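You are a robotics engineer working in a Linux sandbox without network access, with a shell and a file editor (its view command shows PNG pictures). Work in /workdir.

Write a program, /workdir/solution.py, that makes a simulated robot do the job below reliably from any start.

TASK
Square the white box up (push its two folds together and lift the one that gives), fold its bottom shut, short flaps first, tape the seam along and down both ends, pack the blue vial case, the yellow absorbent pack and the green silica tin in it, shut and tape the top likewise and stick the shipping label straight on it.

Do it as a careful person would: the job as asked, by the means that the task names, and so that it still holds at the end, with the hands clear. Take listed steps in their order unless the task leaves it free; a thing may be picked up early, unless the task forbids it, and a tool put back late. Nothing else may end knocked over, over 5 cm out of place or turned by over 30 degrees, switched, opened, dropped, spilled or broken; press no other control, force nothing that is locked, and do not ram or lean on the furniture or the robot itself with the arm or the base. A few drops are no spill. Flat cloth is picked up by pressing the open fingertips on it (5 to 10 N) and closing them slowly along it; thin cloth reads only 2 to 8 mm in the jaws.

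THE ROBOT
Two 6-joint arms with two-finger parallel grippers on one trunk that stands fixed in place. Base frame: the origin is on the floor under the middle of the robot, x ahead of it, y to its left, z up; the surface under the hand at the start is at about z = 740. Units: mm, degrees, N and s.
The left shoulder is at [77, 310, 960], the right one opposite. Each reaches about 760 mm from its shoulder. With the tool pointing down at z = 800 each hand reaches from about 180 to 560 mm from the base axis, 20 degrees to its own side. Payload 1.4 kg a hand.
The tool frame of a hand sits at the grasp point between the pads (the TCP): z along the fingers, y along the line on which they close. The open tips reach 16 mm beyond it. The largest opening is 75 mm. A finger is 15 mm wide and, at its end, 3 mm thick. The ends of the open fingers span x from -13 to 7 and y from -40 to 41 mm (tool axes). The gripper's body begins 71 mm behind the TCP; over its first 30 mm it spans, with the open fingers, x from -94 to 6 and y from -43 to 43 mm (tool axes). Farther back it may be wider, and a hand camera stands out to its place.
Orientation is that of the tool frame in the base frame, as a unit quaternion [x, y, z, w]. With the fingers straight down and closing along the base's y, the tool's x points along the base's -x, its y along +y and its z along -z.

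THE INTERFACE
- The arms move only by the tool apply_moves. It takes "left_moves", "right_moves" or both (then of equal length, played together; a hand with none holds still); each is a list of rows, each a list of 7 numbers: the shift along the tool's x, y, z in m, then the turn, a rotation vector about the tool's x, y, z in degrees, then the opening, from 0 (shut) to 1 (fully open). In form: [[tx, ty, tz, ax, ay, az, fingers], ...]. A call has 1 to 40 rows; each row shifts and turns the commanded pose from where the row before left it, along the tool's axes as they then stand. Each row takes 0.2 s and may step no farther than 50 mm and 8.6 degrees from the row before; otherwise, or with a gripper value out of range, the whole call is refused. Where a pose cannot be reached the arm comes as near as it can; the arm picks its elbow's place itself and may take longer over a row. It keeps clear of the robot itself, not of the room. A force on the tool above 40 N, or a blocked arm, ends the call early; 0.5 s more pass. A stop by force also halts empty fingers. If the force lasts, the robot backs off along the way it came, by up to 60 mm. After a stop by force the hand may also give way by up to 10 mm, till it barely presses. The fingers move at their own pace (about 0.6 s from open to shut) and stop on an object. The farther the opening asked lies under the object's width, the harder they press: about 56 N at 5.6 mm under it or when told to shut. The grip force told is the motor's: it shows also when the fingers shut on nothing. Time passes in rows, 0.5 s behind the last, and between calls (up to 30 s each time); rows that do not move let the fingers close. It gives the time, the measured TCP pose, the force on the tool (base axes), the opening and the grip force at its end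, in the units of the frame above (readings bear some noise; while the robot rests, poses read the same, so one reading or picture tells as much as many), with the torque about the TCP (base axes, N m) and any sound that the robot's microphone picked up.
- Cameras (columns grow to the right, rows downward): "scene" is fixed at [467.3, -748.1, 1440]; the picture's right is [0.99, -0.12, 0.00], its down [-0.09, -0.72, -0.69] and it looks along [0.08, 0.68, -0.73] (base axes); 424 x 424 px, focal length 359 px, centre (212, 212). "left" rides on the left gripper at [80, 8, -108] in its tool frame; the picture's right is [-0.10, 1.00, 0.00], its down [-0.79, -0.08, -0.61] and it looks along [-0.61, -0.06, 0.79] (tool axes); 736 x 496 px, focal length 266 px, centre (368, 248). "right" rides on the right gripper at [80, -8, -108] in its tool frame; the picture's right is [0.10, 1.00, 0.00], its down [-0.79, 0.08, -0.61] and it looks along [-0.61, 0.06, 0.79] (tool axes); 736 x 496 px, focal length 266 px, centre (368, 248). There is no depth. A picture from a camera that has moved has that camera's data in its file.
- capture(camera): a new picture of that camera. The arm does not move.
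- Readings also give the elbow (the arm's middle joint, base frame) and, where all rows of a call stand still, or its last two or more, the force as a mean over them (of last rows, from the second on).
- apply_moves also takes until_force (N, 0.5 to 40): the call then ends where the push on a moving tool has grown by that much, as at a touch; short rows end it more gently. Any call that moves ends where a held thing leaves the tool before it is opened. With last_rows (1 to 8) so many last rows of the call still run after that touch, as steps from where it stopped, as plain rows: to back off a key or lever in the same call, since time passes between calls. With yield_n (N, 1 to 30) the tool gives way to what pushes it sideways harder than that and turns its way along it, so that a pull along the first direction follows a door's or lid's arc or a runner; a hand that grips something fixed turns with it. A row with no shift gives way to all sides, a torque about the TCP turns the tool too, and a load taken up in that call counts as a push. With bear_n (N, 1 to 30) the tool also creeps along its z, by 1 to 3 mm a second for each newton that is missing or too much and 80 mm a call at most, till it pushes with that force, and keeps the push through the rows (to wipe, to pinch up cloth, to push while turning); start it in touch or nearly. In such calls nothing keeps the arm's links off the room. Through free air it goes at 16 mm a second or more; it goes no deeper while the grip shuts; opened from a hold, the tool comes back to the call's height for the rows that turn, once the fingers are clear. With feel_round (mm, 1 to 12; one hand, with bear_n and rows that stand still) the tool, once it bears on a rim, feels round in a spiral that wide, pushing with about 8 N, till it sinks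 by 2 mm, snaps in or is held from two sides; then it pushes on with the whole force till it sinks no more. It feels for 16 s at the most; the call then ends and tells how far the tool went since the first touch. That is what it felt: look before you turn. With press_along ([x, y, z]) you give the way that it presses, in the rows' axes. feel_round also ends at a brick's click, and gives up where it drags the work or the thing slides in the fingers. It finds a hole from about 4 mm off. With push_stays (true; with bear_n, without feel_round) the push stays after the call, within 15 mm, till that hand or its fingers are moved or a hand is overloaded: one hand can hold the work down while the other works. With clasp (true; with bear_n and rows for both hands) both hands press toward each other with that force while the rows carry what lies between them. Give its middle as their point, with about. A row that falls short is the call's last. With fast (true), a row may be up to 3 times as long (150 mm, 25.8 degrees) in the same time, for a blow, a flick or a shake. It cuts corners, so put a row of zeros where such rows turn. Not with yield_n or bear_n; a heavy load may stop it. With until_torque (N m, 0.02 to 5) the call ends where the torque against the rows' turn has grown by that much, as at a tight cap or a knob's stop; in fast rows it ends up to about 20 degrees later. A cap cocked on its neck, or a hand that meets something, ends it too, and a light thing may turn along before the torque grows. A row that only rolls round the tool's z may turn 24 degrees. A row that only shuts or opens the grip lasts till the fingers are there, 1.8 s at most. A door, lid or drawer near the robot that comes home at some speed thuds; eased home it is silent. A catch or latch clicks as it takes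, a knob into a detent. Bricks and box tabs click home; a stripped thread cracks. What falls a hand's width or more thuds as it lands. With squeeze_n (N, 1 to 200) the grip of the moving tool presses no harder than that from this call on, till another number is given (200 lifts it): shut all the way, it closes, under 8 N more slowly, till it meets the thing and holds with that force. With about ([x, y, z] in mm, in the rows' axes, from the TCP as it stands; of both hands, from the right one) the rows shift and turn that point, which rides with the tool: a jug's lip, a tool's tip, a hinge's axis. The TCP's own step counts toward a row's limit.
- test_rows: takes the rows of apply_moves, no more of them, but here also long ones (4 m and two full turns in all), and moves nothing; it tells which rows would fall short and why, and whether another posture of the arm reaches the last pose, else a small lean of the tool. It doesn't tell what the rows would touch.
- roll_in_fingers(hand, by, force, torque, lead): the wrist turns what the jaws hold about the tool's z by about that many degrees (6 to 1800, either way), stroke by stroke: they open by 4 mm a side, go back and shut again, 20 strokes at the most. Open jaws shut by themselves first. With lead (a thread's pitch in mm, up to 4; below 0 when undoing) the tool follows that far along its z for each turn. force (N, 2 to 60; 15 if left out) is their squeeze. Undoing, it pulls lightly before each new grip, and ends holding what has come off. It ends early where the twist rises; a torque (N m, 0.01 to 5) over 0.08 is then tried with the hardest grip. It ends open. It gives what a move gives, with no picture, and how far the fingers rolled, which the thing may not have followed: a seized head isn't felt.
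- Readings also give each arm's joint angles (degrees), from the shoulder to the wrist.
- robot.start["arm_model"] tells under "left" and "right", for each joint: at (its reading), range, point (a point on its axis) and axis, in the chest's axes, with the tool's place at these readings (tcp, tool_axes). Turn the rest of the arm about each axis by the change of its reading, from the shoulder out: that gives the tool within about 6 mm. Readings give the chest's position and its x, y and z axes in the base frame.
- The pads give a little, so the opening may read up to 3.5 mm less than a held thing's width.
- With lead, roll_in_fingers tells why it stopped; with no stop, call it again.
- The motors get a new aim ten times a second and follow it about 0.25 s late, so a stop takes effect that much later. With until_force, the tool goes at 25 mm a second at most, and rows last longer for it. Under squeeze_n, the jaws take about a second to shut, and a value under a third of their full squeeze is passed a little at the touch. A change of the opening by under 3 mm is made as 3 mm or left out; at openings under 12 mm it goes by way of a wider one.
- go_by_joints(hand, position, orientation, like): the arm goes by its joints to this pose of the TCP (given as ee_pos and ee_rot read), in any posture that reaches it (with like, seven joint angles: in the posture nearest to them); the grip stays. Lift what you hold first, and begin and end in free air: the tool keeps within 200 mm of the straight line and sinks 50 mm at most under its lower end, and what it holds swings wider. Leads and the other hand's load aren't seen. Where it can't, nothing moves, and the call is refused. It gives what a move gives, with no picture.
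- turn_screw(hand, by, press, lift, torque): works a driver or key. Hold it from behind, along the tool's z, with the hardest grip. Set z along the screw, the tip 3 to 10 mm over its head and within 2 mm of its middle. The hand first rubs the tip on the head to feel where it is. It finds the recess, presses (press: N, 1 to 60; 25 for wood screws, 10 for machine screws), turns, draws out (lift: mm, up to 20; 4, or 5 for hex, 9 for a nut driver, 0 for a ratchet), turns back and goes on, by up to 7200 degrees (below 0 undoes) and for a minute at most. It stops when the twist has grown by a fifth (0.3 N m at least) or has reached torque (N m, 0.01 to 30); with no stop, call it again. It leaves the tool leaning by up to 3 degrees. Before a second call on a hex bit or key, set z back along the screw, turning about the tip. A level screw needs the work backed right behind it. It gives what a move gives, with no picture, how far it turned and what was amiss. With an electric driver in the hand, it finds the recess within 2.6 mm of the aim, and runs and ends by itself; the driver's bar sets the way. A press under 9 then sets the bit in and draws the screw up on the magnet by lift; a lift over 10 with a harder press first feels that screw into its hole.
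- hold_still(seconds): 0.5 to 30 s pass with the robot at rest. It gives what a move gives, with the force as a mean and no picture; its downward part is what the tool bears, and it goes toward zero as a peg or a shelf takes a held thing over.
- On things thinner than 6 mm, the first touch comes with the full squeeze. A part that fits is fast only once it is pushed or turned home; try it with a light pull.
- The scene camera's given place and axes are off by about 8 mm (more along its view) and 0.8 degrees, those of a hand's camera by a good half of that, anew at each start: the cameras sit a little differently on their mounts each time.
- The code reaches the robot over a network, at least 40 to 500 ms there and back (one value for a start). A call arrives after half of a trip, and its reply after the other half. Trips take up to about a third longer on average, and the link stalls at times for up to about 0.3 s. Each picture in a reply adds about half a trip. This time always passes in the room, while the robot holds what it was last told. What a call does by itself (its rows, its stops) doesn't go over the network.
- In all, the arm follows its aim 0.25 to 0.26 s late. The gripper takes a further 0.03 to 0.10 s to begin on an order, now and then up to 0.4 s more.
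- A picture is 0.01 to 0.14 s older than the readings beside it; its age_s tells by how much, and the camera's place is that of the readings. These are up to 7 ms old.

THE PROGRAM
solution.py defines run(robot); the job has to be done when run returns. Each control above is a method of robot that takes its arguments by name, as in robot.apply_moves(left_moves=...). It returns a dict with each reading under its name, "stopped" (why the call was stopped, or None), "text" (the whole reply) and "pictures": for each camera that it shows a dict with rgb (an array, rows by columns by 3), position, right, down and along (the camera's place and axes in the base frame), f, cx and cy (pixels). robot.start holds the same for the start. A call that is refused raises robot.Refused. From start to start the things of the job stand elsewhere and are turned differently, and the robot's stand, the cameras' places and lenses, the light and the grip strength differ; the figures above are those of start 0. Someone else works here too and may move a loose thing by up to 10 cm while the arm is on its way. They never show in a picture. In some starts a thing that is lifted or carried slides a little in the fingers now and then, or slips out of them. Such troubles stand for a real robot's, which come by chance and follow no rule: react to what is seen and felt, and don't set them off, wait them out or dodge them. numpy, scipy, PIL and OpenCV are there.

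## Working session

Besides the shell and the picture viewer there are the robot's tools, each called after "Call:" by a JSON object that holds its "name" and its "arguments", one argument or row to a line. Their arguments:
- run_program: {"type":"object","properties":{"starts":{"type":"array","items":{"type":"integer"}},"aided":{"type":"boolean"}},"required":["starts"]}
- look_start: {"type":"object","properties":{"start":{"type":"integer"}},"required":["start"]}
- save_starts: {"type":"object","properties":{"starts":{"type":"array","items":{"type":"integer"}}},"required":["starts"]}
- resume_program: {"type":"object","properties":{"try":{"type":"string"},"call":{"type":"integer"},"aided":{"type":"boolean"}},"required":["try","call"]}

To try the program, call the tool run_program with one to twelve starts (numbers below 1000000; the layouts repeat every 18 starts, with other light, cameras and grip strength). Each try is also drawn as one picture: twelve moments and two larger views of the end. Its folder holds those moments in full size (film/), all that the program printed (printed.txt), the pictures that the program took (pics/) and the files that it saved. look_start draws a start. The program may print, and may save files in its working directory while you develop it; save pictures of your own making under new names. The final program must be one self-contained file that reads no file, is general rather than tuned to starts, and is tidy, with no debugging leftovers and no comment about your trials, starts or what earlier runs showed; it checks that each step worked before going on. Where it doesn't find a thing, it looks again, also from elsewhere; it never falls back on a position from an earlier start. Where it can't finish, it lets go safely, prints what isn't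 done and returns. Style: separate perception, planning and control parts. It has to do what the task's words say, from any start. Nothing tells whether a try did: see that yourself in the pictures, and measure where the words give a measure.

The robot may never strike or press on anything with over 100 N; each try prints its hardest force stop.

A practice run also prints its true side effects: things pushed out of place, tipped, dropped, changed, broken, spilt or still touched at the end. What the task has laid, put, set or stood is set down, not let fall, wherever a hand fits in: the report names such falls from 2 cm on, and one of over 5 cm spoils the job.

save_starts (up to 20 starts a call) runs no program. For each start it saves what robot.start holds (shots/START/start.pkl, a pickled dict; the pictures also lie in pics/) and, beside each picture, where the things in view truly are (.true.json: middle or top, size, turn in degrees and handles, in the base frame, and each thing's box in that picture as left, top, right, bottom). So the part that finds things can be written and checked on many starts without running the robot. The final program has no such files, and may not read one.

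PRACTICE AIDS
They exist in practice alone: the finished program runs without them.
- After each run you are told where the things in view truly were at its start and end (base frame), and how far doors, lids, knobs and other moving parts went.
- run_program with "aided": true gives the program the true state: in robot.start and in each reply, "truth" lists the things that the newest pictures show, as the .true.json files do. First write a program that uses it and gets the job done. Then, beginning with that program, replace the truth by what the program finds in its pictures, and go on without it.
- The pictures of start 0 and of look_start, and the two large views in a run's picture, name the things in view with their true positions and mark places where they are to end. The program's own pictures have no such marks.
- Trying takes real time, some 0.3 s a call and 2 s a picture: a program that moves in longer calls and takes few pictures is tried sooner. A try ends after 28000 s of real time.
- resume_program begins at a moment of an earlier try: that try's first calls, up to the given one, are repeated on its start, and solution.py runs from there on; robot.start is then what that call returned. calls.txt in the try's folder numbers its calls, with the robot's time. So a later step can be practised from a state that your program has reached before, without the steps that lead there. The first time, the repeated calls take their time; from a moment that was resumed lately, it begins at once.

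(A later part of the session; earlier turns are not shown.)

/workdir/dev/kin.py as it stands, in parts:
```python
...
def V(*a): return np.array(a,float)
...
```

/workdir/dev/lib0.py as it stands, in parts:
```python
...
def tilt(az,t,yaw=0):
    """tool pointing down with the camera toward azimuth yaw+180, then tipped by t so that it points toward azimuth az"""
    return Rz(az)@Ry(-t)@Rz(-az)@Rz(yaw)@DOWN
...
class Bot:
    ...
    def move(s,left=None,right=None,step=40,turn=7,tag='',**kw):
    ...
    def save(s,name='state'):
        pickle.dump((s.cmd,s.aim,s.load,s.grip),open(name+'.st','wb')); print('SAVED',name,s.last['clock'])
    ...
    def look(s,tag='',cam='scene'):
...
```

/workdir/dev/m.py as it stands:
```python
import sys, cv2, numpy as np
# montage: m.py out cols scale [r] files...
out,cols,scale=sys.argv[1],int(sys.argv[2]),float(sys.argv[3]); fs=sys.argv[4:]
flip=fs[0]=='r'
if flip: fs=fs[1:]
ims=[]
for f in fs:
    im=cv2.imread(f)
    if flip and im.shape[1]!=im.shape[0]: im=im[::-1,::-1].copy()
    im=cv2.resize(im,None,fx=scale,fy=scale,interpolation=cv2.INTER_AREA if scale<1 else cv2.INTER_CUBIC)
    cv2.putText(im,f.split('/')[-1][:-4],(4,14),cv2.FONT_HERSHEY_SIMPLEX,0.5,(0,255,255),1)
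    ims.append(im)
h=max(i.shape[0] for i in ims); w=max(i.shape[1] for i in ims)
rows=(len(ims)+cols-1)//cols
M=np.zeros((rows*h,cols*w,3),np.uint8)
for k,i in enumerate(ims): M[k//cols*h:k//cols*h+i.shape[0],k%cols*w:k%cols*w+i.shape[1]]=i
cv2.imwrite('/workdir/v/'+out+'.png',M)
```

Call:
{"name": "resume_program", "arguments": {
  "try": "runs/008_start4",
  "call": 9,
  "aided": true
}}

```text
start 4: the program ran to its end; ended at 52 s after 36 calls; force stops 0; side effects: parcel is still touched; picture: runs/011_start4/film.png
truly, at the start (base frame, mm): white box middle [495.0, -25.0, 742.0], turned -90.0 degrees; blue vial case middle [490.0, 277.0, 759.0], turned 91.0 degrees; white box inside top [450.0, -25.0, 818.0], turned -90.0 degrees; yellow absorbent pack middle [490.0, 149.0, 755.0], turned -100.0 degrees; green silica tin middle [400.0, -365.0, 758.0], turned -90.0 degrees; shipping label middle [615.0, 240.0, 815.0], turned -90.0 degrees; white box back bottom flap middle [406.0, -175.0, 751.0], turned to 0.0 degrees (shut 90.0, open 0.0); white box right bottom flap middle [410.0, -210.0, 744.0], turned to -0.0 degrees (shut 90.0, open 0.0); white box front bottom flap middle [406.0, -25.0, 742.0], turned to 0.0 degrees (shut 90.0, open 0.0); white box left bottom flap middle [410.0, 10.0, 748.0], turned to 0.0 degrees (shut 90.0, open 0.0); white box back wall middle [495.0, -175.0, 751.0], turned to 178.0 degrees (shut 90.0, open 0.0); white box left wall middle [495.0, 10.0, 748.0], turned to 2.0 degrees (shut 90.0, open 0.0); white box right wall middle [495.0, -210.0, 744.0], turned to 2.0 degrees (shut 90.0, open 0.0); label feeder middle [641.0, 240.0, 777.0], turned -90.0 degrees; white box left top flap middle [580.0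, 10.0, 748.0], turned to 0.0 degrees (shut 90.0, open 0.0); white box back top flap middle [584.0, -175.0, 751.0], turned to 0.0 degrees (shut 90.0, open 0.0)
truly, at the end (base frame, mm): white box middle [507.0, -51.0, 742.0], turned -91.0 degrees; blue vial case middle [490.0, 277.0, 759.0], turned 91.0 degrees; white box inside top [463.0, -50.0, 818.0], turned -91.0 degrees; yellow absorbent pack middle [490.0, 149.0, 755.0], turned -100.0 degrees; green silica tin middle [400.0, -365.0, 758.0], turned -90.0 degrees; shipping label middle [615.0, 240.0, 815.0], turned -90.0 degrees; white box left wall middle [508.0, -16.0, 750.0], turned to 3.4 degrees (shut 90.0, open 0.0); white box right wall middle [505.0, -236.0, 746.0], turned to 3.4 degrees (shut 90.0, open 0.0); white box left top flap middle [593.0, -17.0, 750.0], turned to 0.0 degrees (shut 90.0, open 0.0); white box left bottom flap middle [423.0, -15.0, 750.0], turned to 0.0 degrees (shut 90.0, open 0.0); red tape gun middle [529.0, -446.0, 769.0], turned 10.0 degrees; white box right bottom flap middle [420.0, -235.0, 746.0], turned to -0.0 degrees (shut 90.0, open 0.0); white box back wall middle [505.0, -201.0, 755.0], turned to 176.6 degrees (shut 90.0, open 0.0); white box front top flap middle [596.0, -52.0, 742.0], turned to 0.0 degrees (shut 90.0, open 0.0); white box front bottom flap middle [418.0, -50.0, 742.0], turned to 0.0 degrees (shut 90.0, open 0.0); white box back bottom flap middle [417.0, -200.0, 755.0], turned to 0.0 degrees (shut 90.0, open 0.0)
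truly, parts that move: white box back bottom flap turns from 90 (shut) to 0 (open) degrees: 0 at the start, 0 to 0 on the way, 0 at the end; white box right bottom flap turns from 90 (shut) to 0 (open) degrees: -0 at the start, -0 to -0 on the way, -0 at the end; white box front bottom flap turns from 90 (shut) to 0 (open) degrees: 0 at the start, 0 to 0 on the way, 0 at the end; white box left bottom flap turns from 90 (shut) to 0 (open) degrees: 0 at the start, 0 to 0 on the way, 0 at the end; white box back wall turns from 90 (shut) to 0 (open) degrees: 178 at the start, 156.4 to 178 on the way, 176.6 at the end; white box left wall turns from 90 (shut) to 0 (open) degrees: 2 at the start, 2 to 23.6 on the way, 3.4 at the end; white box right wall turns from 90 (shut) to 0 (open) degrees: 2 at the start, 2 to 23.6 on the way, 3.4 at the end; white box left top flap turns from 90 (shut) to 0 (open) degrees: 0 at the start, 0 to 0 on the way, 0 at the end
0.2 14.3 3.6] w=0.0
   [2] box [503, -50, 742] yaw -90 tilt 0; bw=178[503, -200, 751] gun [529, -446, 769] yaw 10 tilt 0; lw=2 rw=2
up t=22.3 | r p=[498.8 -312.4 764. ] dp=[-4.2 10.6 -0. ] push=[-0.5 13.4 5.5] w=0.0
   [3] box [503, -50, 742] yaw -90 tilt 0; bw=177[503, -200, 754] gun [529, -446, 769] yaw 10 tilt 0; lw=3 rw=3
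up t=23.8 | r p=[498.7 -312.  772.3] dp=[-4.3 11.  1.3] push=[0.1 14.2 4.5] w=0.0
   [4] box [503, -51, 742] yaw -90 tilt 0; bw=174[503, -200, 763] gun [529, -446, 769] yaw 10 tilt 0; lw=6 rw=6
up t=25.3 | r p=[499.2 -311.5 780.2] dp=[-3.8 11.5 1.2] push=[-0.3 13.5 5.5] w=0.0
   [5] box [503, -51, 742] yaw -90 tilt 0; bw=170[503, -199, 771] gun [529, -446, 769] yaw 10 tilt 0; lw=10 rw=10
up t=27.2 | r p=[498.9 -307.4 799.6] dp=[-4.1 15.6 5.6] push=[0.5 13.3 3.7] w=0.0
   [6] box [503, -51, 742] yaw -90 tilt 0; bw=163[503, -194, 790] gun [529, -446, 769] yaw 10 tilt 0; lw=17 rw=17
   [7] box [504, -52, 742] yaw -90 tilt 0; bw=178[505, -202, 752] gun [529, -446, 769] yaw 10 tilt 0; lw=2 rw=2
in t=35.9 | l p=[501.6 66.4 753.7] dp=[-3.4 1.4 0.7] push=[1. -0. -1.7] w=0.0 | r p=[503.6 -321.7 757.5] dp=[-1.4 2.3 -1.5] push=[0.1 -2.4 2.3] w=0.0
push t=36.9 | l p=[502.4 63.4 754.1] dp=[-2.6 -1.6 1.1] push=[0.6 -3.6 -1.5] w=0.0 | r p=[503. -315.9 761.2] dp=[-2.  8.1 2.2] push=[0.1 1. 1.4] w=0.0
push t=38.4 | l p=[502.9 59.4 755. ] dp=[-2.1 -5.6 2. ] push=[0.8 -13.5 -0.8] w=0.0 | r p=[502. -312.6 761.9] dp=[-3. 11.4 2.9] push=[0.1 10.6 2.4] w=0.0
push t=40.3 | l p=[504.8 53.8 756.3] dp=[-0.2 -11.2  3.3] push=[0.6 -28.1  0.5] w=0.0 | r p=[501.7 -308.7 763.7] dp=[-3.3 15.3 4.7] push=[-0.1 25.6 3. ] w=0.0
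   [8] box [507, -50, 742] yaw -91 tilt 0; bw=177[506, -199, 754] gun [529, -446, 769] yaw 10 tilt 0; lw=3 rw=3
up t=41.6 | r p=[501. -308.8 766.6] dp=[-4. 15.2 2.6] push=[-0.3 24.3 5.3] w=0.0
   [9] box [507, -50, 742] yaw -91 tilt 0; bw=176[505, -199, 756] gun [529, -446, 769] yaw 10 tilt 0; lw=4 rw=4
up t=43.1 | r p=[499.9 -308.4 774.6] dp=[-5.1 15.6 3.6] push=[0.1 24.8 5.1] w=0.0
   [10] box [507, -50, 742] yaw -91 tilt 0; bw=173[504, -199, 765] gun [529, -446, 769] yaw 10 tilt 0; lw=7 rw=7
up t=44.7 | r p=[499.3 -306.4 787.8] dp=[-5.7 17.6 8.8] push=[1.1 26.8 1.5] w=0.0
   [11] box [507, -50, 742] yaw -91 tilt 0; bw=167[504, -197, 779] gun [529, -446, 769] yaw 10 tilt 0; lw=13 rw=13
up t=46.6 | r p=[499.3 -299.  812.2] dp=[-5.7 25. 18.2] push=[1.3 26.3 -2.1] w=0.0
   [12] box [507, -51, 742] yaw -91 tilt 0; bw=156[504, -188, 806] lw=24 rw=24
```

```bash
cd /workdir/dev; head -14 $(./last)/printed.txt
```

```text
   [1] box [503, -51, 742] yaw -90 tilt 0; bw=178[503, -201, 751] gun [529, -446, 769] yaw 10 tilt 0; lw=2 rw=2
in t=17.4 | l p=[501.1 71.2 753.6] dp=[-1.9 5.2 0.6] push=[0.4 -2.6 -3. ] w=0.0 | r p=[502. -322.2 756.8] dp=[-1.  0.8 -2.2] push=[0.8 -1.4 2.2] w=0.0
push t=18.4 | l p=[502.4 62. 753.7] dp=[-0.6 -4.  0.7] push=[0.8 -3.5 -0.4] w=0.0 | r p=[501. -317.1 758.7] dp=[-2.  5.9 -0.3] push=[0.1 1.1 2.8] w=0.0
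push t=19.5 | l p=[502.1 60.1 754.5] dp=[-0.9 -5.9 1.5] push=[0.6 -7.7 -0.2] w=0.0 | r p=[499.2 -315.5 758.8] dp=[-3.8 7.5 -0.2] push=[0.3 5.3 3.4] w=0.0
push t=21.0 | l p=[502.1 57.3 755.4] dp=[-0.9 -8.7 2.4] push=[0.1 -16.1  0.6] w=0.0 | r p=[499. -312.3 760.5] dp=[-4. 10.7 1.5] push=[-0.2 14.3 3.6] w=0.0
   [2] box [503, -50, 742] yaw -90 tilt 0; bw=178[503, -200, 751] gun [529, -446, 769] yaw 10 tilt 0; lw=2 rw=2
up t=22.3 | r p=[498.8 -312.4 764. ] dp=[-4.2 10.6 -0. ] push=[-0.5 13.4 5.5] w=0.0
   [3] box [503, -50, 742] yaw -90 tilt 0; bw=177[503, -200, 754] gun [529, -446, 769] yaw 10 tilt 0; lw=3 rw=3
up t=23.8 | r p=[498.7 -312.  772.3] dp=[-4.3 11.  1.3] push=[0.1 14.2 4.5] w=0.0
   [4] box [503, -51, 742] yaw -90 tilt 0; bw=174[503, -200, 763] gun [529, -446, 769] yaw 10 tilt 0; lw=6 rw=6
up t=25.3 | r p=[499.2 -311.5 780.2] dp=[-3.8 11.5 1.2] push=[-0.3 13.5 5.5] w=0.0
   [5] box [503, -51, 742] yaw -90 tilt 0; bw=170[503, -199, 771] gun [529, -446, 769] yaw 10 tilt 0; lw=10 rw=10
up t=27.2 | r p=[498.9 -307.4 799.6] dp=[-4.1 15.6 5.6] push=[0.5 13.3 3.7] w=0.0
   [6] box [503, -51, 742] yaw -90 tilt 0; bw=163[503, -194, 790] gun [529, -446, 769] yaw 10 tilt 0; lw=17 rw=17
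```

```bash
cd /workdir/dev && cat > e1.py <<'EOF'
def run(robot):
    b=Bot(robot)
    RL=tilt(-90,30,0); RR=tilt(70,37,0)
    T=b.look(); y=T['white box back wall']['centre'][1]+150; x=T['white box back wall']['centre'][0]
    L=V(x,y+110,754); Rr=V(x,y-260,759)
    b.verbose=False
    b.move(left=(L+V(0,18,20),RL,0),right=(Rr+V(0,-22,20),RR,0),tag='near')
    b.move(left=(L+V(0,18,-1),RL,0),right=(Rr+V(0,-20,0),RR,0),step=4,tag='down')
    b.move(left=(L+V(0,9,-1),RL,0),right=(Rr+V(0,-12,0),RR,0),step=3,tag='in')
    F=20
    b.move(left=(None,None,0,V(0,-F,-1)),right=(None,None,0,V(0,F,0)),tag='push')
    b.verbose=True
    def arc(a): return V(x,y-110-150*np.cos(np.radians(a))-12,754+150*np.sin(np.radians(a)))
    for a,F in ((12,15),(25,8),(45,3),(65,0),(80,0),(90,0),(100,0)):
        b.move(left=(None,None,0,V(0,-F,-1)),right=(arc(a),RR,0,V(0,F,0)),step=6,tag=f'a{a}')
        b.look()
    b.save()
    for a in (90,80,70,60,50,40):
        b.move(right=(arc(a)+V(0,0,-8),RR,0),step=6,tag=f'a{a}')
        b.look()
EOF
./mk e1.py
```

```text
(no output)
```

Call:
{"name": "resume_program", "arguments": {
  "try": "runs/008_start4",
  "call": 9,
  "aided": true
}}

```text
start 4: the program ran to its end; ended at 47 s after 31 calls; force stops 0; side effects: parcel is still touched; parcel right is still touched; picture: runs/012_start4/film.png
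truly, at the start (base frame, mm): white box middle [495.0, -25.0, 742.0], turned -90.0 degrees; blue vial case middle [490.0, 277.0, 759.0], turned 91.0 degrees; white box inside top [450.0, -25.0, 818.0], turned -90.0 degrees; yellow absorbent pack middle [490.0, 149.0, 755.0], turned -100.0 degrees; green silica tin middle [400.0, -365.0, 758.0], turned -90.0 degrees; shipping label middle [615.0, 240.0, 815.0], turned -90.0 degrees; white box back bottom flap middle [406.0, -175.0, 751.0], turned to 0.0 degrees (shut 90.0, open 0.0); white box right bottom flap middle [410.0, -210.0, 744.0], turned to -0.0 degrees (shut 90.0, open 0.0); white box front bottom flap middle [406.0, -25.0, 742.0], turned to 0.0 degrees (shut 90.0, open 0.0); white box left bottom flap middle [410.0, 10.0, 748.0], turned to 0.0 degrees (shut 90.0, open 0.0); white box back wall middle [495.0, -175.0, 751.0], turned to 178.0 degrees (shut 90.0, open 0.0); white box left wall middle [495.0, 10.0, 748.0], turned to 2.0 degrees (shut 90.0, open 0.0); white box right wall middle [495.0, -210.0, 744.0], turned to 2.0 degrees (shut 90.0, open 0.0); label feeder middle [641.0, 240.0, 777.0], turned -90.0 degrees; white box left top flap middle [580.0, 10.0, 748.0], turned to 0.0 degrees (shut 90.0, open 0.0); white box back top flap middle [584.0, -175.0, 751.0], turned to 0.0 degrees (shut 90.0, open 0.0)
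truly, at the end (base frame, mm): white box middle [506.0, -50.0, 742.0], turned -90.0 degrees; blue vial case middle [490.0, 277.0, 759.0], turned 91.0 degrees; white box inside top [461.0, -50.0, 818.0], turned -90.0 degrees; yellow absorbent pack middle [490.0, 149.0, 755.0], turned -100.0 degrees; green silica tin middle [400.0, -365.0, 758.0], turned -90.0 degrees; shipping label middle [615.0, 240.0, 815.0], turned -90.0 degrees; white box left wall middle [506.0, 1.0, 790.0], turned to 36.9 degrees (shut 90.0, open 0.0); white box right wall middle [506.0, -221.0, 787.0], turned to 36.9 degrees (shut 90.0, open 0.0); white box left top flap middle [591.0, 1.0, 790.0], turned to 1.0 degrees (shut 90.0, open 0.0); white box left bottom flap middle [421.0, 1.0, 790.0], turned to 0.0 degrees (shut 90.0, open 0.0); white box right bottom flap middle [421.0, -221.0, 787.0], turned to -0.0 degrees (shut 90.0, open 0.0); white box back wall middle [506.0, -170.0, 836.0], turned to 143.1 degrees (shut 90.0, open 0.0); white box back bottom flap middle [417.0, -170.0, 836.0], turned to 0.0 degrees (shut 90.0, open 0.0); white box front top flap middle [595.0, -50.0, 742.0], turned to 0.0 degrees (shut 90.0, open 0.0); white box front bottom flap middle [417.0, -50.0, 742.0], turned to 0.0 degrees (shut 90.0, open 0.0); white box back top flap middle [595.0, -170.0, 836.0], turned to 0.0 degrees (shut 90.0, open 0.0)
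truly, parts that move: white box back bottom flap turns from 90 (shut) to 0 (open) degrees: 0 at the start, 0 to 0 on the way, 0 at the end; white box right bottom flap turns from 90 (shut) to 0 (open) degrees: -0 at the start, -0 to -0 on the way, -0 at the end; white box front bottom flap turns from 90 (shut) to 0 (open) degrees: 0 at the start, 0 to 0 on the way, 0 at the end; white box left bottom flap turns from 90 (shut) to 0 (open) degrees: 0 at the start, 0 to 0 on the way, 0 at the end; white box back wall turns from 90 (shut) to 0 (open) degrees: 178 at the start, 81.4 to 178 on the way, 143.1 at the end; white box left wall turns from 90 (shut) to 0 (open) degrees: 2 at the start, 2 to 98.6 on the way, 36.9 at the end; white box right wall turns from 90 (shut) to 0 (open) degrees: 2 at the start, 2 to 98.6 on the way, 36.9 at the end; white box left top flap turns from 90 (shut) to 0 (open) degrees: 0 at the start, 0 to 1 on the way, 1 at the end
90 tilt 0; bw=168[504, -197, 776] gun [529, -446, 769] yaw 10 tilt 0; lw=12 rw=12
a25 t=23.5 | l p=[503.  62. 753.9] dp=[-0. -6.  0.9] push=[0.6 -4.9 0.6] w=0.0 | r p=[503. -306.8 815.6] dp=[-0.  2.2 -1.8] push=[-0.8 5.1 2.9] w=0.0
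   [3] box [505, -50, 749] yaw -90 tilt 4; bw=165[505, -192, 800] gun [529, -446, 769] yaw 10 tilt 0; lw=15 rw=15
a45 t=26.2 | l p=[503.  63.5 753.3] dp=[-0. -4.5 0.3] push=[0.5 -0.4 0.6] w=0.0 | r p=[505.3 -285.4 854.4] dp=[2.3 -6.3 -5.7] push=[0. 3.8 2.8] w=0.0
   [4] box [506, -50, 747] yaw -90 tilt 3; bw=146[506, -170, 840] lw=34 rw=34
a65 t=28.9 | l p=[503.3 64.4 753.4] dp=[0.3 -3.6 0.4] push=[0.6 2.2 -0.2] w=0.0 | r p=[504.8 -241.2 886.1] dp=[1.8 -4.8 -3.8] push=[-0.1 0.6 1.3] w=0.0
   [5] box [506, -51, 743] yaw -90 tilt 0; bw=119[506, -125, 877] lw=61 rw=61
a80 t=31.2 | l p=[503.3 64.4 753.5] dp=[0.3 -3.6 0.5] push=[0.5 2.3 -0.3] w=0.0 | r p=[503.7 -201.7 901.4] dp=[0.7 -2.7 -0.3] push=[0.6 1.1 -1.7] w=0.0
   [6] box [505, -52, 743] yaw -90 tilt 0; bw=102[505, -85, 893] lw=78 rw=78
a90 t=33.2 | l p=[503.3 64.4 753.5] dp=[0.3 -3.6 0.5] push=[0.5 2.3 -0.3] w=0.0 | r p=[504.2 -175.2 905. ] dp=[1.2 -2.2 1. ] push=[1.1 2.1 -2.7] w=0.0
   [7] box [506, -52, 743] yaw -90 tilt 1; bw=92[506, -58, 897] lw=88 rw=88
a100 t=35.1 | l p=[503.3 64.7 753.5] dp=[0.3 -3.3 0.5] push=[0.5 2.2 -0.4] w=0.0 | r p=[503.6 -149.9 904. ] dp=[0.6 -2.9 2.3] push=[1.6 3.7 -4.5] w=0.0
   [8] box [506, -54, 743] yaw -90 tilt 1; bw=81[506, -34, 896] ltf=1 lw=99 rw=99
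SAVED state 35.1
a90 t=37.0 | r p=[504.6 -168.  903.6] dp=[1.6 5. 7.6] push=[1.3 0.4 -5.4] w=0.0
   [9] box [506, -54, 742] yaw -90 tilt 0; bw=88[506, -48, 895] ltf=1 lw=92 rw=92
a80 t=38.9 | r p=[504.2 -193.5 901.4] dp=[1.2 5.5 7.7] push=[1.  0.1 -5.2] w=0.0
   [10] box [506, -54, 742] yaw -90 tilt 0; bw=98[506, -75, 894] ltf=1 lw=82 rw=82
a70 t=40.8 | r p=[504.4 -221.  893.8] dp=[1.4 3.3 6.8] push=[1.2 1.4 -5.7] w=0.0
   [11] box [506, -52, 742] yaw -90 tilt 0; bw=110[506, -103, 886] ltf=1 lw=70 rw=70
a60 t=42.7 | r p=[504.7 -247.1 880.3] dp=[1.7 0.9 4.4] push=[0.4 1.3 -4.4] w=0.0
   [12] box [506, -51, 742] yaw -90 tilt 0; bw=122[506, -130, 873] ltf=1 lw=58 rw=58
a50 t=44.6 | r p=[504.8 -269.2 864. ] dp=[1.8 0.2 3. ] push=[0.2 1.3 -3.2] w=0.0
   [13] box [506, -51, 742] yaw -90 tilt 0; bw=133[506, -152, 856] ltf=1 lw=47 rw=47
a40 t=46.6 | r p=[504. -288.  843.4] dp=[1. -0.1 1. ] push=[0.1 0.4 -1.2] w=0.0
   [14] box [506, -50, 742] yaw -90 tilt 0; bw=143[506, -170, 836] ltf=1 lw=37 rw=37
```

```bash
cd /workdir/dev; R=$(./last); head -12 $R/printed.txt; python3 m.py a 4 0.9 $R/s0[3-9].png $R/s14.png
```

```text
   [1] box [503, -51, 742] yaw -90 tilt 0; bw=178[503, -201, 751] gun [529, -446, 769] yaw 10 tilt 0; lw=2 rw=2
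a12 t=21.2 | l p=[502.7 59.8 754.7] dp=[-0.3 -8.2 1.7] push=[0.3 -10.5  1.3] w=0.0 | r p=[500.4 -311.2 784.8] dp=[-2.6 8.5 -0.4] push=[-0.1 9.2 4.3] w=0.0
   [2] box [504, -50, 742] yaw -90 tilt 0; bw=168[504, -197, 776] gun [529, -446, 769] yaw 10 tilt 0; lw=12 rw=12
a25 t=23.5 | l p=[503.  62. 753.9] dp=[-0. -6.  0.9] push=[0.6 -4.9 0.6] w=0.0 | r p=[503. -306.8 815.6] dp=[-0.  2.2 -1.8] push=[-0.8 5.1 2.9] w=0.0
   [3] box [505, -50, 749] yaw -90 tilt 4; bw=165[505, -192, 800] gun [529, -446, 769] yaw 10 tilt 0; lw=15 rw=15
a45 t=26.2 | l p=[503.  63.5 753.3] dp=[-0. -4.5 0.3] push=[0.5 -0.4 0.6] w=0.0 | r p=[505.3 -285.4 854.4] dp=[2.3 -6.3 -5.7] push=[0. 3.8 2.8] w=0.0
   [4] box [506, -50, 747] yaw -90 tilt 3; bw=146[506, -170, 840] lw=34 rw=34
a65 t=28.9 | l p=[503.3 64.4 753.4] dp=[0.3 -3.6 0.4] push=[0.6 2.2 -0.2] w=0.0 | r p=[504.8 -241.2 886.1] dp=[1.8 -4.8 -3.8] push=[-0.1 0.6 1.3] w=0.0
   [5] box [506, -51, 743] yaw -90 tilt 0; bw=119[506, -125, 877] lw=61 rw=61
a80 t=31.2 | l p=[503.3 64.4 753.5] dp=[0.3 -3.6 0.5] push=[0.5 2.3 -0.3] w=0.0 | r p=[503.7 -201.7 901.4] dp=[0.7 -2.7 -0.3] push=[0.6 1.1 -1.7] w=0.0
   [6] box [505, -52, 743] yaw -90 tilt 0; bw=102[505, -85, 893] lw=78 rw=78
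a90 t=33.2 | l p=[503.3 64.4 753.5] dp=[0.3 -3.6 0.5] push=[0.5 2.3 -0.3] w=0.0 | r p=[504.2 -175.2 905. ] dp=[1.2 -2.2 1. ] push=[1.1 2.1 -2.7] w=0.0
```

View /workdir/v/a.png

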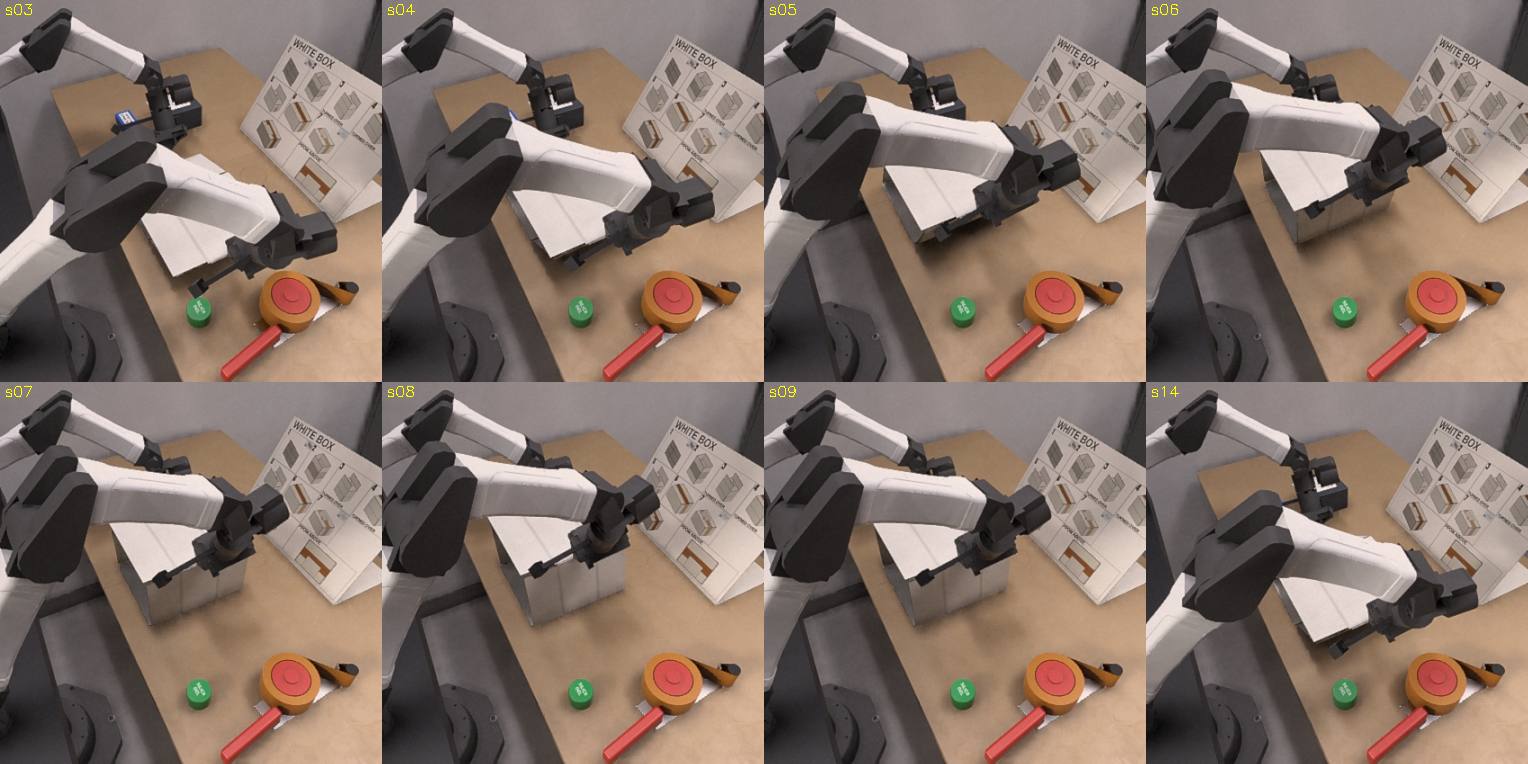

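```bash
cd /workdir; ls; ls dev; cat dev/kin.py dev/cam.py dev/lib0.py; cat dev/mk
```

```text
__pycache__
dev
pics
runs
shots
solution.py
start0
v
calba.py
calba2.py
calba3.py
calfit.py
calfree.pkl
calmatch.pkl
calposes.pkl
cam.py
camerr.py
e1.py
fitkin.py
kin.py
last
lib0.py
m.py
mk
stiff.py
top.py
import numpy as np
from scipy.spatial.transform import Rotation as Rot
def Rx(a):
    c,s=np.cos(np.radians(a)),np.sin(np.radians(a)); return np.array([[1,0,0],[0,c,-s],[0,s,c]])
def Ry(a):
    c,s=np.cos(np.radians(a)),np.sin(np.radians(a)); return np.array([[c,0,s],[0,1,0],[-s,0,c]])
def Rz(a):
    c,s=np.cos(np.radians(a)),np.sin(np.radians(a)); return np.array([[c,-s,0],[s,c,0],[0,0,1]])
def V(*a): return np.array(a,float)
def unit(v): v=np.asarray(v,float); return v/np.linalg.norm(v)
SIDE={'left':1.0,'right':-1.0}
LO=V(-148,-88,2,-88,-88,-118); HI=V(148,118,175,88,88,118)
TOOL=V(44,0,166.3)
def canon(hand,j):
    s=-SIDE[hand]
    return V(s*j[0],j[1],j[3],j[4],s*(j[5]-90),s*j[6])
def uncanon(hand,q):
    s=-SIDE[hand]
    return [s*q[0],q[1],0.0,q[2],q[3],s*q[4]+90,s*q[5]]
def chain(hand,q):
    p=V(60,300*SIDE[hand],960); R=Rz(q[0]); F=[(p,R)]
    for d,r in ((V(20,0,0),Ry(q[1])),(V(0,0,264),Ry(q[2])),(V(-60,0,245),Ry(q[3])),(V(0,0,74),Rx(q[4])),(V(0,0,0),Rz(q[5])),(TOOL,np.eye(3))):
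        p=p+R@d; R=R@r; F.append((p,R))
    return F
def fk(hand,q): return chain(hand,q)[-1]
def ik(hand,p,R):
    w=p-R@TOOL-V(60,300*SIDE[hand],960)
    a=np.degrees(np.arctan2(w[1],w[0]))
    L=Rz(-a)@R; z=L[:,2]
    phi=-np.degrees(np.arcsin(np.clip(z[1],-1,1))); th=np.degrees(np.arctan2(z[0],z[2]))
    if th<-60: th+=360
    r=np.hypot(w[0],w[1])-20-74*np.sin(np.radians(th)); h=w[2]-74*np.cos(np.radians(th))
    l1,l2=264.0,np.hypot(60,245); off=np.degrees(np.arctan2(60,245))
    c=(r*r+h*h-l1*l1-l2*l2)/(2*l1*l2)
    if abs(c)>1: return None
    e=np.degrees(np.arccos(c))
    q2=np.degrees(np.arctan2(r,h)-np.arctan2(l2*np.sin(np.radians(e)),l1+l2*c))
    q4=e+off
    M=(Ry(th)@Rx(phi)).T@L
    return V(a,q2,q4,th-q2-q4,phi,np.degrees(np.arctan2(M[1,0],M[0,0])))
def margin(hand,p,R):
    q=ik(hand,p,R)
    if q is None: return -99
    m=np.minimum(q-LO,HI-q); m[2]=min(m[2],q[2]-20)
    return m.min()
def frame(z,x):
    z=unit(z); x=np.asarray(x,float); x=unit(x-z*(x@z)); return np.column_stack([x,np.cross(z,x),z])
DOWN=frame((0,0,-1),(-1,0,0))
def jac(hand,q,point=None):
    F=chain(hand,q); pt=F[-1][0] if point is None else point
    A=np.array([F[j][1][:,a] for j,a in enumerate((2,1,1,1,0,2))])
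    return np.vstack([np.cross(A,(pt-np.array([f[0] for f in F[:6]]))/1000).T,A.T])
def cam_in_tool(hand):
    s=SIDE[hand]
    along=unit(V(-0.61,-0.06*s,0.79)); right=V(-0.10*s,1,0); right=unit(right-along*(right@along))
    return V(80,8*s,-108),np.column_stack([right,np.cross(along,right),along])
def cam_of(hand,p,R):
    c,M=cam_in_tool(hand); return p+R@c,R@M
def project(P,c,M,f=265.8,cx=368,cy=248):
    X=(np.atleast_2d(P)-c)@M; return X[:,:2]/np.maximum(X[:,2:],1)*f+[cx,cy]
def free_px(u):
    x,y=u[:,0],u[:,1]
    return (x>8)&(x<728)&(y>8)&(y<488)&~((y>205)&(np.abs(x-368)<90+(y-205)*1.1))
import pickle, cv2
np.set_printoptions(precision=1,suppress=True,linewidth=200)
OFF={'left':V(0.4,0.68,-0.7,1.25,0.5,-4.24),'right':V(0.3,-0.23,0.88,-1.73,0.71,2.89)}
KP=V(320,320,320,15,14.5,11)
Z3=np.zeros(3); Z6=np.zeros(6)
def tilt(az,t,yaw=0):
    """tool pointing down with the camera toward azimuth yaw+180, then tipped by t so that it points toward azimuth az"""
    return Rz(az)@Ry(-t)@Rz(-az)@Rz(yaw)@DOWN
def wrench(F,r=Z3):
    F=np.asarray(F,float); return np.r_[F,np.cross(np.asarray(r)/1000,F)]
class Bot:
    def __init__(s,robot):
        s.r=robot; s.last=robot.start; s.n=0; s.verbose=True; s.cmd={}; s.aim={}; s.load={}
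        if 'left_ee_pos' not in s.last: s.last=robot.hold_still(seconds=0.5)
        s.sync()
        s.grip={h:(min(1.0,s.last[h+'_grip_width']/75) if s.last[h+'_gripper_force']<3 else 0.0) for h in SIDE}
    def sync(s,hands=SIDE):
        for h in hands: s.cmd[h]=s.pose(h); s.aim[h]=s.raw(h); s.load[h]=Z6
    def raw(s,h):
        return np.array(s.last[h+'_ee_pos'],float),Rot.from_quat(s.last[h+'_ee_rot']).as_matrix()
    def q(s,h): return ik(h,*s.raw(h))+OFF[h]
    def pose(s,h): return fk(h,s.q(h))
    def felt(s,h):
        e=np.radians(ik(h,*s.aim[h])-ik(h,*s.raw(h))); W=V(1/1.2,1/1.2,1/1.2,1/.1,1/.1,1/.08)
        J=jac(h,s.q(h),s.pose(h)[0]+s.pose(h)[1]@V(0,0,14))[:3]
        return np.linalg.lstsq(J.T*W[:,None],KP*e*W,rcond=None)[0]
    def toraw(s,h,p,R,w=Z6):
        q=ik(h,p,R)
        if q is None: raise ValueError(f'{h} unreachable {p}')
        q=q-OFF[h]+np.degrees(jac(h,q).T@w/KP)
        if ((q<LO).any() or (q>HI).any()) and getattr(s,'lim',0)!=s.last['clock']: print('   LIMIT',h,q); s.lim=s.last['clock']
        return fk(h,q)
    def show(s,tag,hands=SIDE):
        o=f"{tag} t={s.last['clock']}"+(f" STOP {s.last['stopped'][:110]}" if s.last['stopped'] else '')
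        extra=[f'{k}: {v}' for k,v in s.last.items() if not k.startswith(('left','right','chest','clock','text','pictures','stopped','truth','arm_model'))]
        for h in hands:
            p,R=s.pose(h); cp,cR=s.cmd[h]
            o+=f" | {h[0]} p={p} dp={p-cp} push={s.felt(h)} w={s.last[h+'_grip_width']}"
        if s.verbose or s.last['stopped']: print(o.replace('  ',' ').replace('[ ','['),*extra)
    def move(s,left=None,right=None,step=40,turn=7,tag='',**kw):
        W={h:w for h,w in (('left',left),('right',right)) if w is not None}
        W={h:([w] if isinstance(w,tuple) else w) for h,w in W.items()}
        rows={h:[] for h in W}; cur={h:s.cmd[h] for h in W}; prev={h:s.aim[h] for h in W}
        for k in range(max(len(w) for w in W.values())):
            n=1; seg={}
            for h,w in W.items():
                p,R,g,*f=w[min(k,len(w)-1)]; p0,R0=cur[h]
                p=p0 if p is None else np.asarray(p,float); R=R0 if R is None else R
                f=Z6 if not f else (wrench(f[0],R@V(0,0,14)) if len(f[0])==3 else f[0])
                rv=Rot.from_matrix(R0.T@R).as_rotvec(); seg[h]=(p0,R0,p,rv,g,s.load[h],f)
                n=max(n,int(np.ceil(np.linalg.norm(p-p0)/step)),int(np.ceil(np.degrees(np.linalg.norm(rv))/turn)),int(np.ceil(np.linalg.norm((f-s.load[h])[:3])/3)))
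                cur[h]=(p,R); s.load[h]=f
            for h,(p0,R0,p,rv,g,f0,f) in seg.items():
                if g is not None: s.grip[h]=g
                for i in range(1,n+1):
                    a,A=prev[h]; c,C=prev[h]=s.toraw(h,p0+(p-p0)*i/n,R0@Rot.from_rotvec(rv*i/n).as_matrix(),f0+(f-f0)*i/n)
                    rows[h].append([*map(float,A.T@(c-a)/1000),*map(float,np.degrees(Rot.from_matrix(A.T@C).as_rotvec())),float(s.grip[h])])
        N=len(next(iter(rows.values())))
        for a in range(0,N,40):
            s.last=s.r.apply_moves(**{h+'_moves':r[a:a+40] for h,r in rows.items()},**kw)
            if s.last['stopped']: break
        s.cmd.update(cur); s.aim.update(prev); s.show(tag,W)
        if s.last['stopped']: s.sync(W)
        return s.last
    def goq(s,**tg):
        Q={h:(ik(h,*s.cmd[h]),ik(h,t[0],t[1]) if len(t)==3 else t[0],t[-1]) for h,t in tg.items()}
        n=int(max(np.abs(b-a).max() for a,b,g in Q.values())/5)+1
        return s.move(**{h:[(*fk(h,a+(b-a)*(i+1)/n),g) for i in range(n)] for h,(a,b,g) in Q.items()},tag='goq')
    def save(s,name='state'):
        pickle.dump((s.cmd,s.aim,s.load,s.grip),open(name+'.st','wb')); print('SAVED',name,s.last['clock'])
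    def snap(s,cam,name=None):
        o=s.r.capture(camera=cam); p=o['pictures'][cam]; s.truth=o.get('truth')
        if name:
            p['q']={h:canon(h,s.last[h+'_joint angles']) for h in SIDE}; p['truth']=s.truth
            pickle.dump(p,open(name+'.pkl','wb')); cv2.imwrite(name+'.png',p['rgb'][:,:,::-1])
        return p
    def look(s,tag='',cam='scene'):
        s.n+=1; s.snap(cam,f's{s.n:02d}{tag}'); T=s.truth or []
        if isinstance(T,dict): T=T['things']
        o=[]
        for t in T:
            n=t['name']
            if n in('white box','red tape gun'): o.append(f"{n.split()[-1]} {t['centre']} yaw {t['yaw']} tilt {t['tilt']};")
            elif 'now' in t and ('wall' in n or abs(t['now'])>=1): o.append(f"{''.join(w[0] for w in n.split()[2:])}={t['now']:.0f}"+(f"{t['centre']}" if 'back wall' in n else ''))
            elif 'tape' in n: o.append(str(t))
        print(f'   [{s.n}{tag}]',' '.join(sorted(o)).replace('.0',''))
        return {t['name']:t for t in T}
#!/bin/sh
cd /workdir/dev; cat kin.py cam.py lib0.py "$@" > ../solution.py; python3 -m py_compile ../solution.py
```

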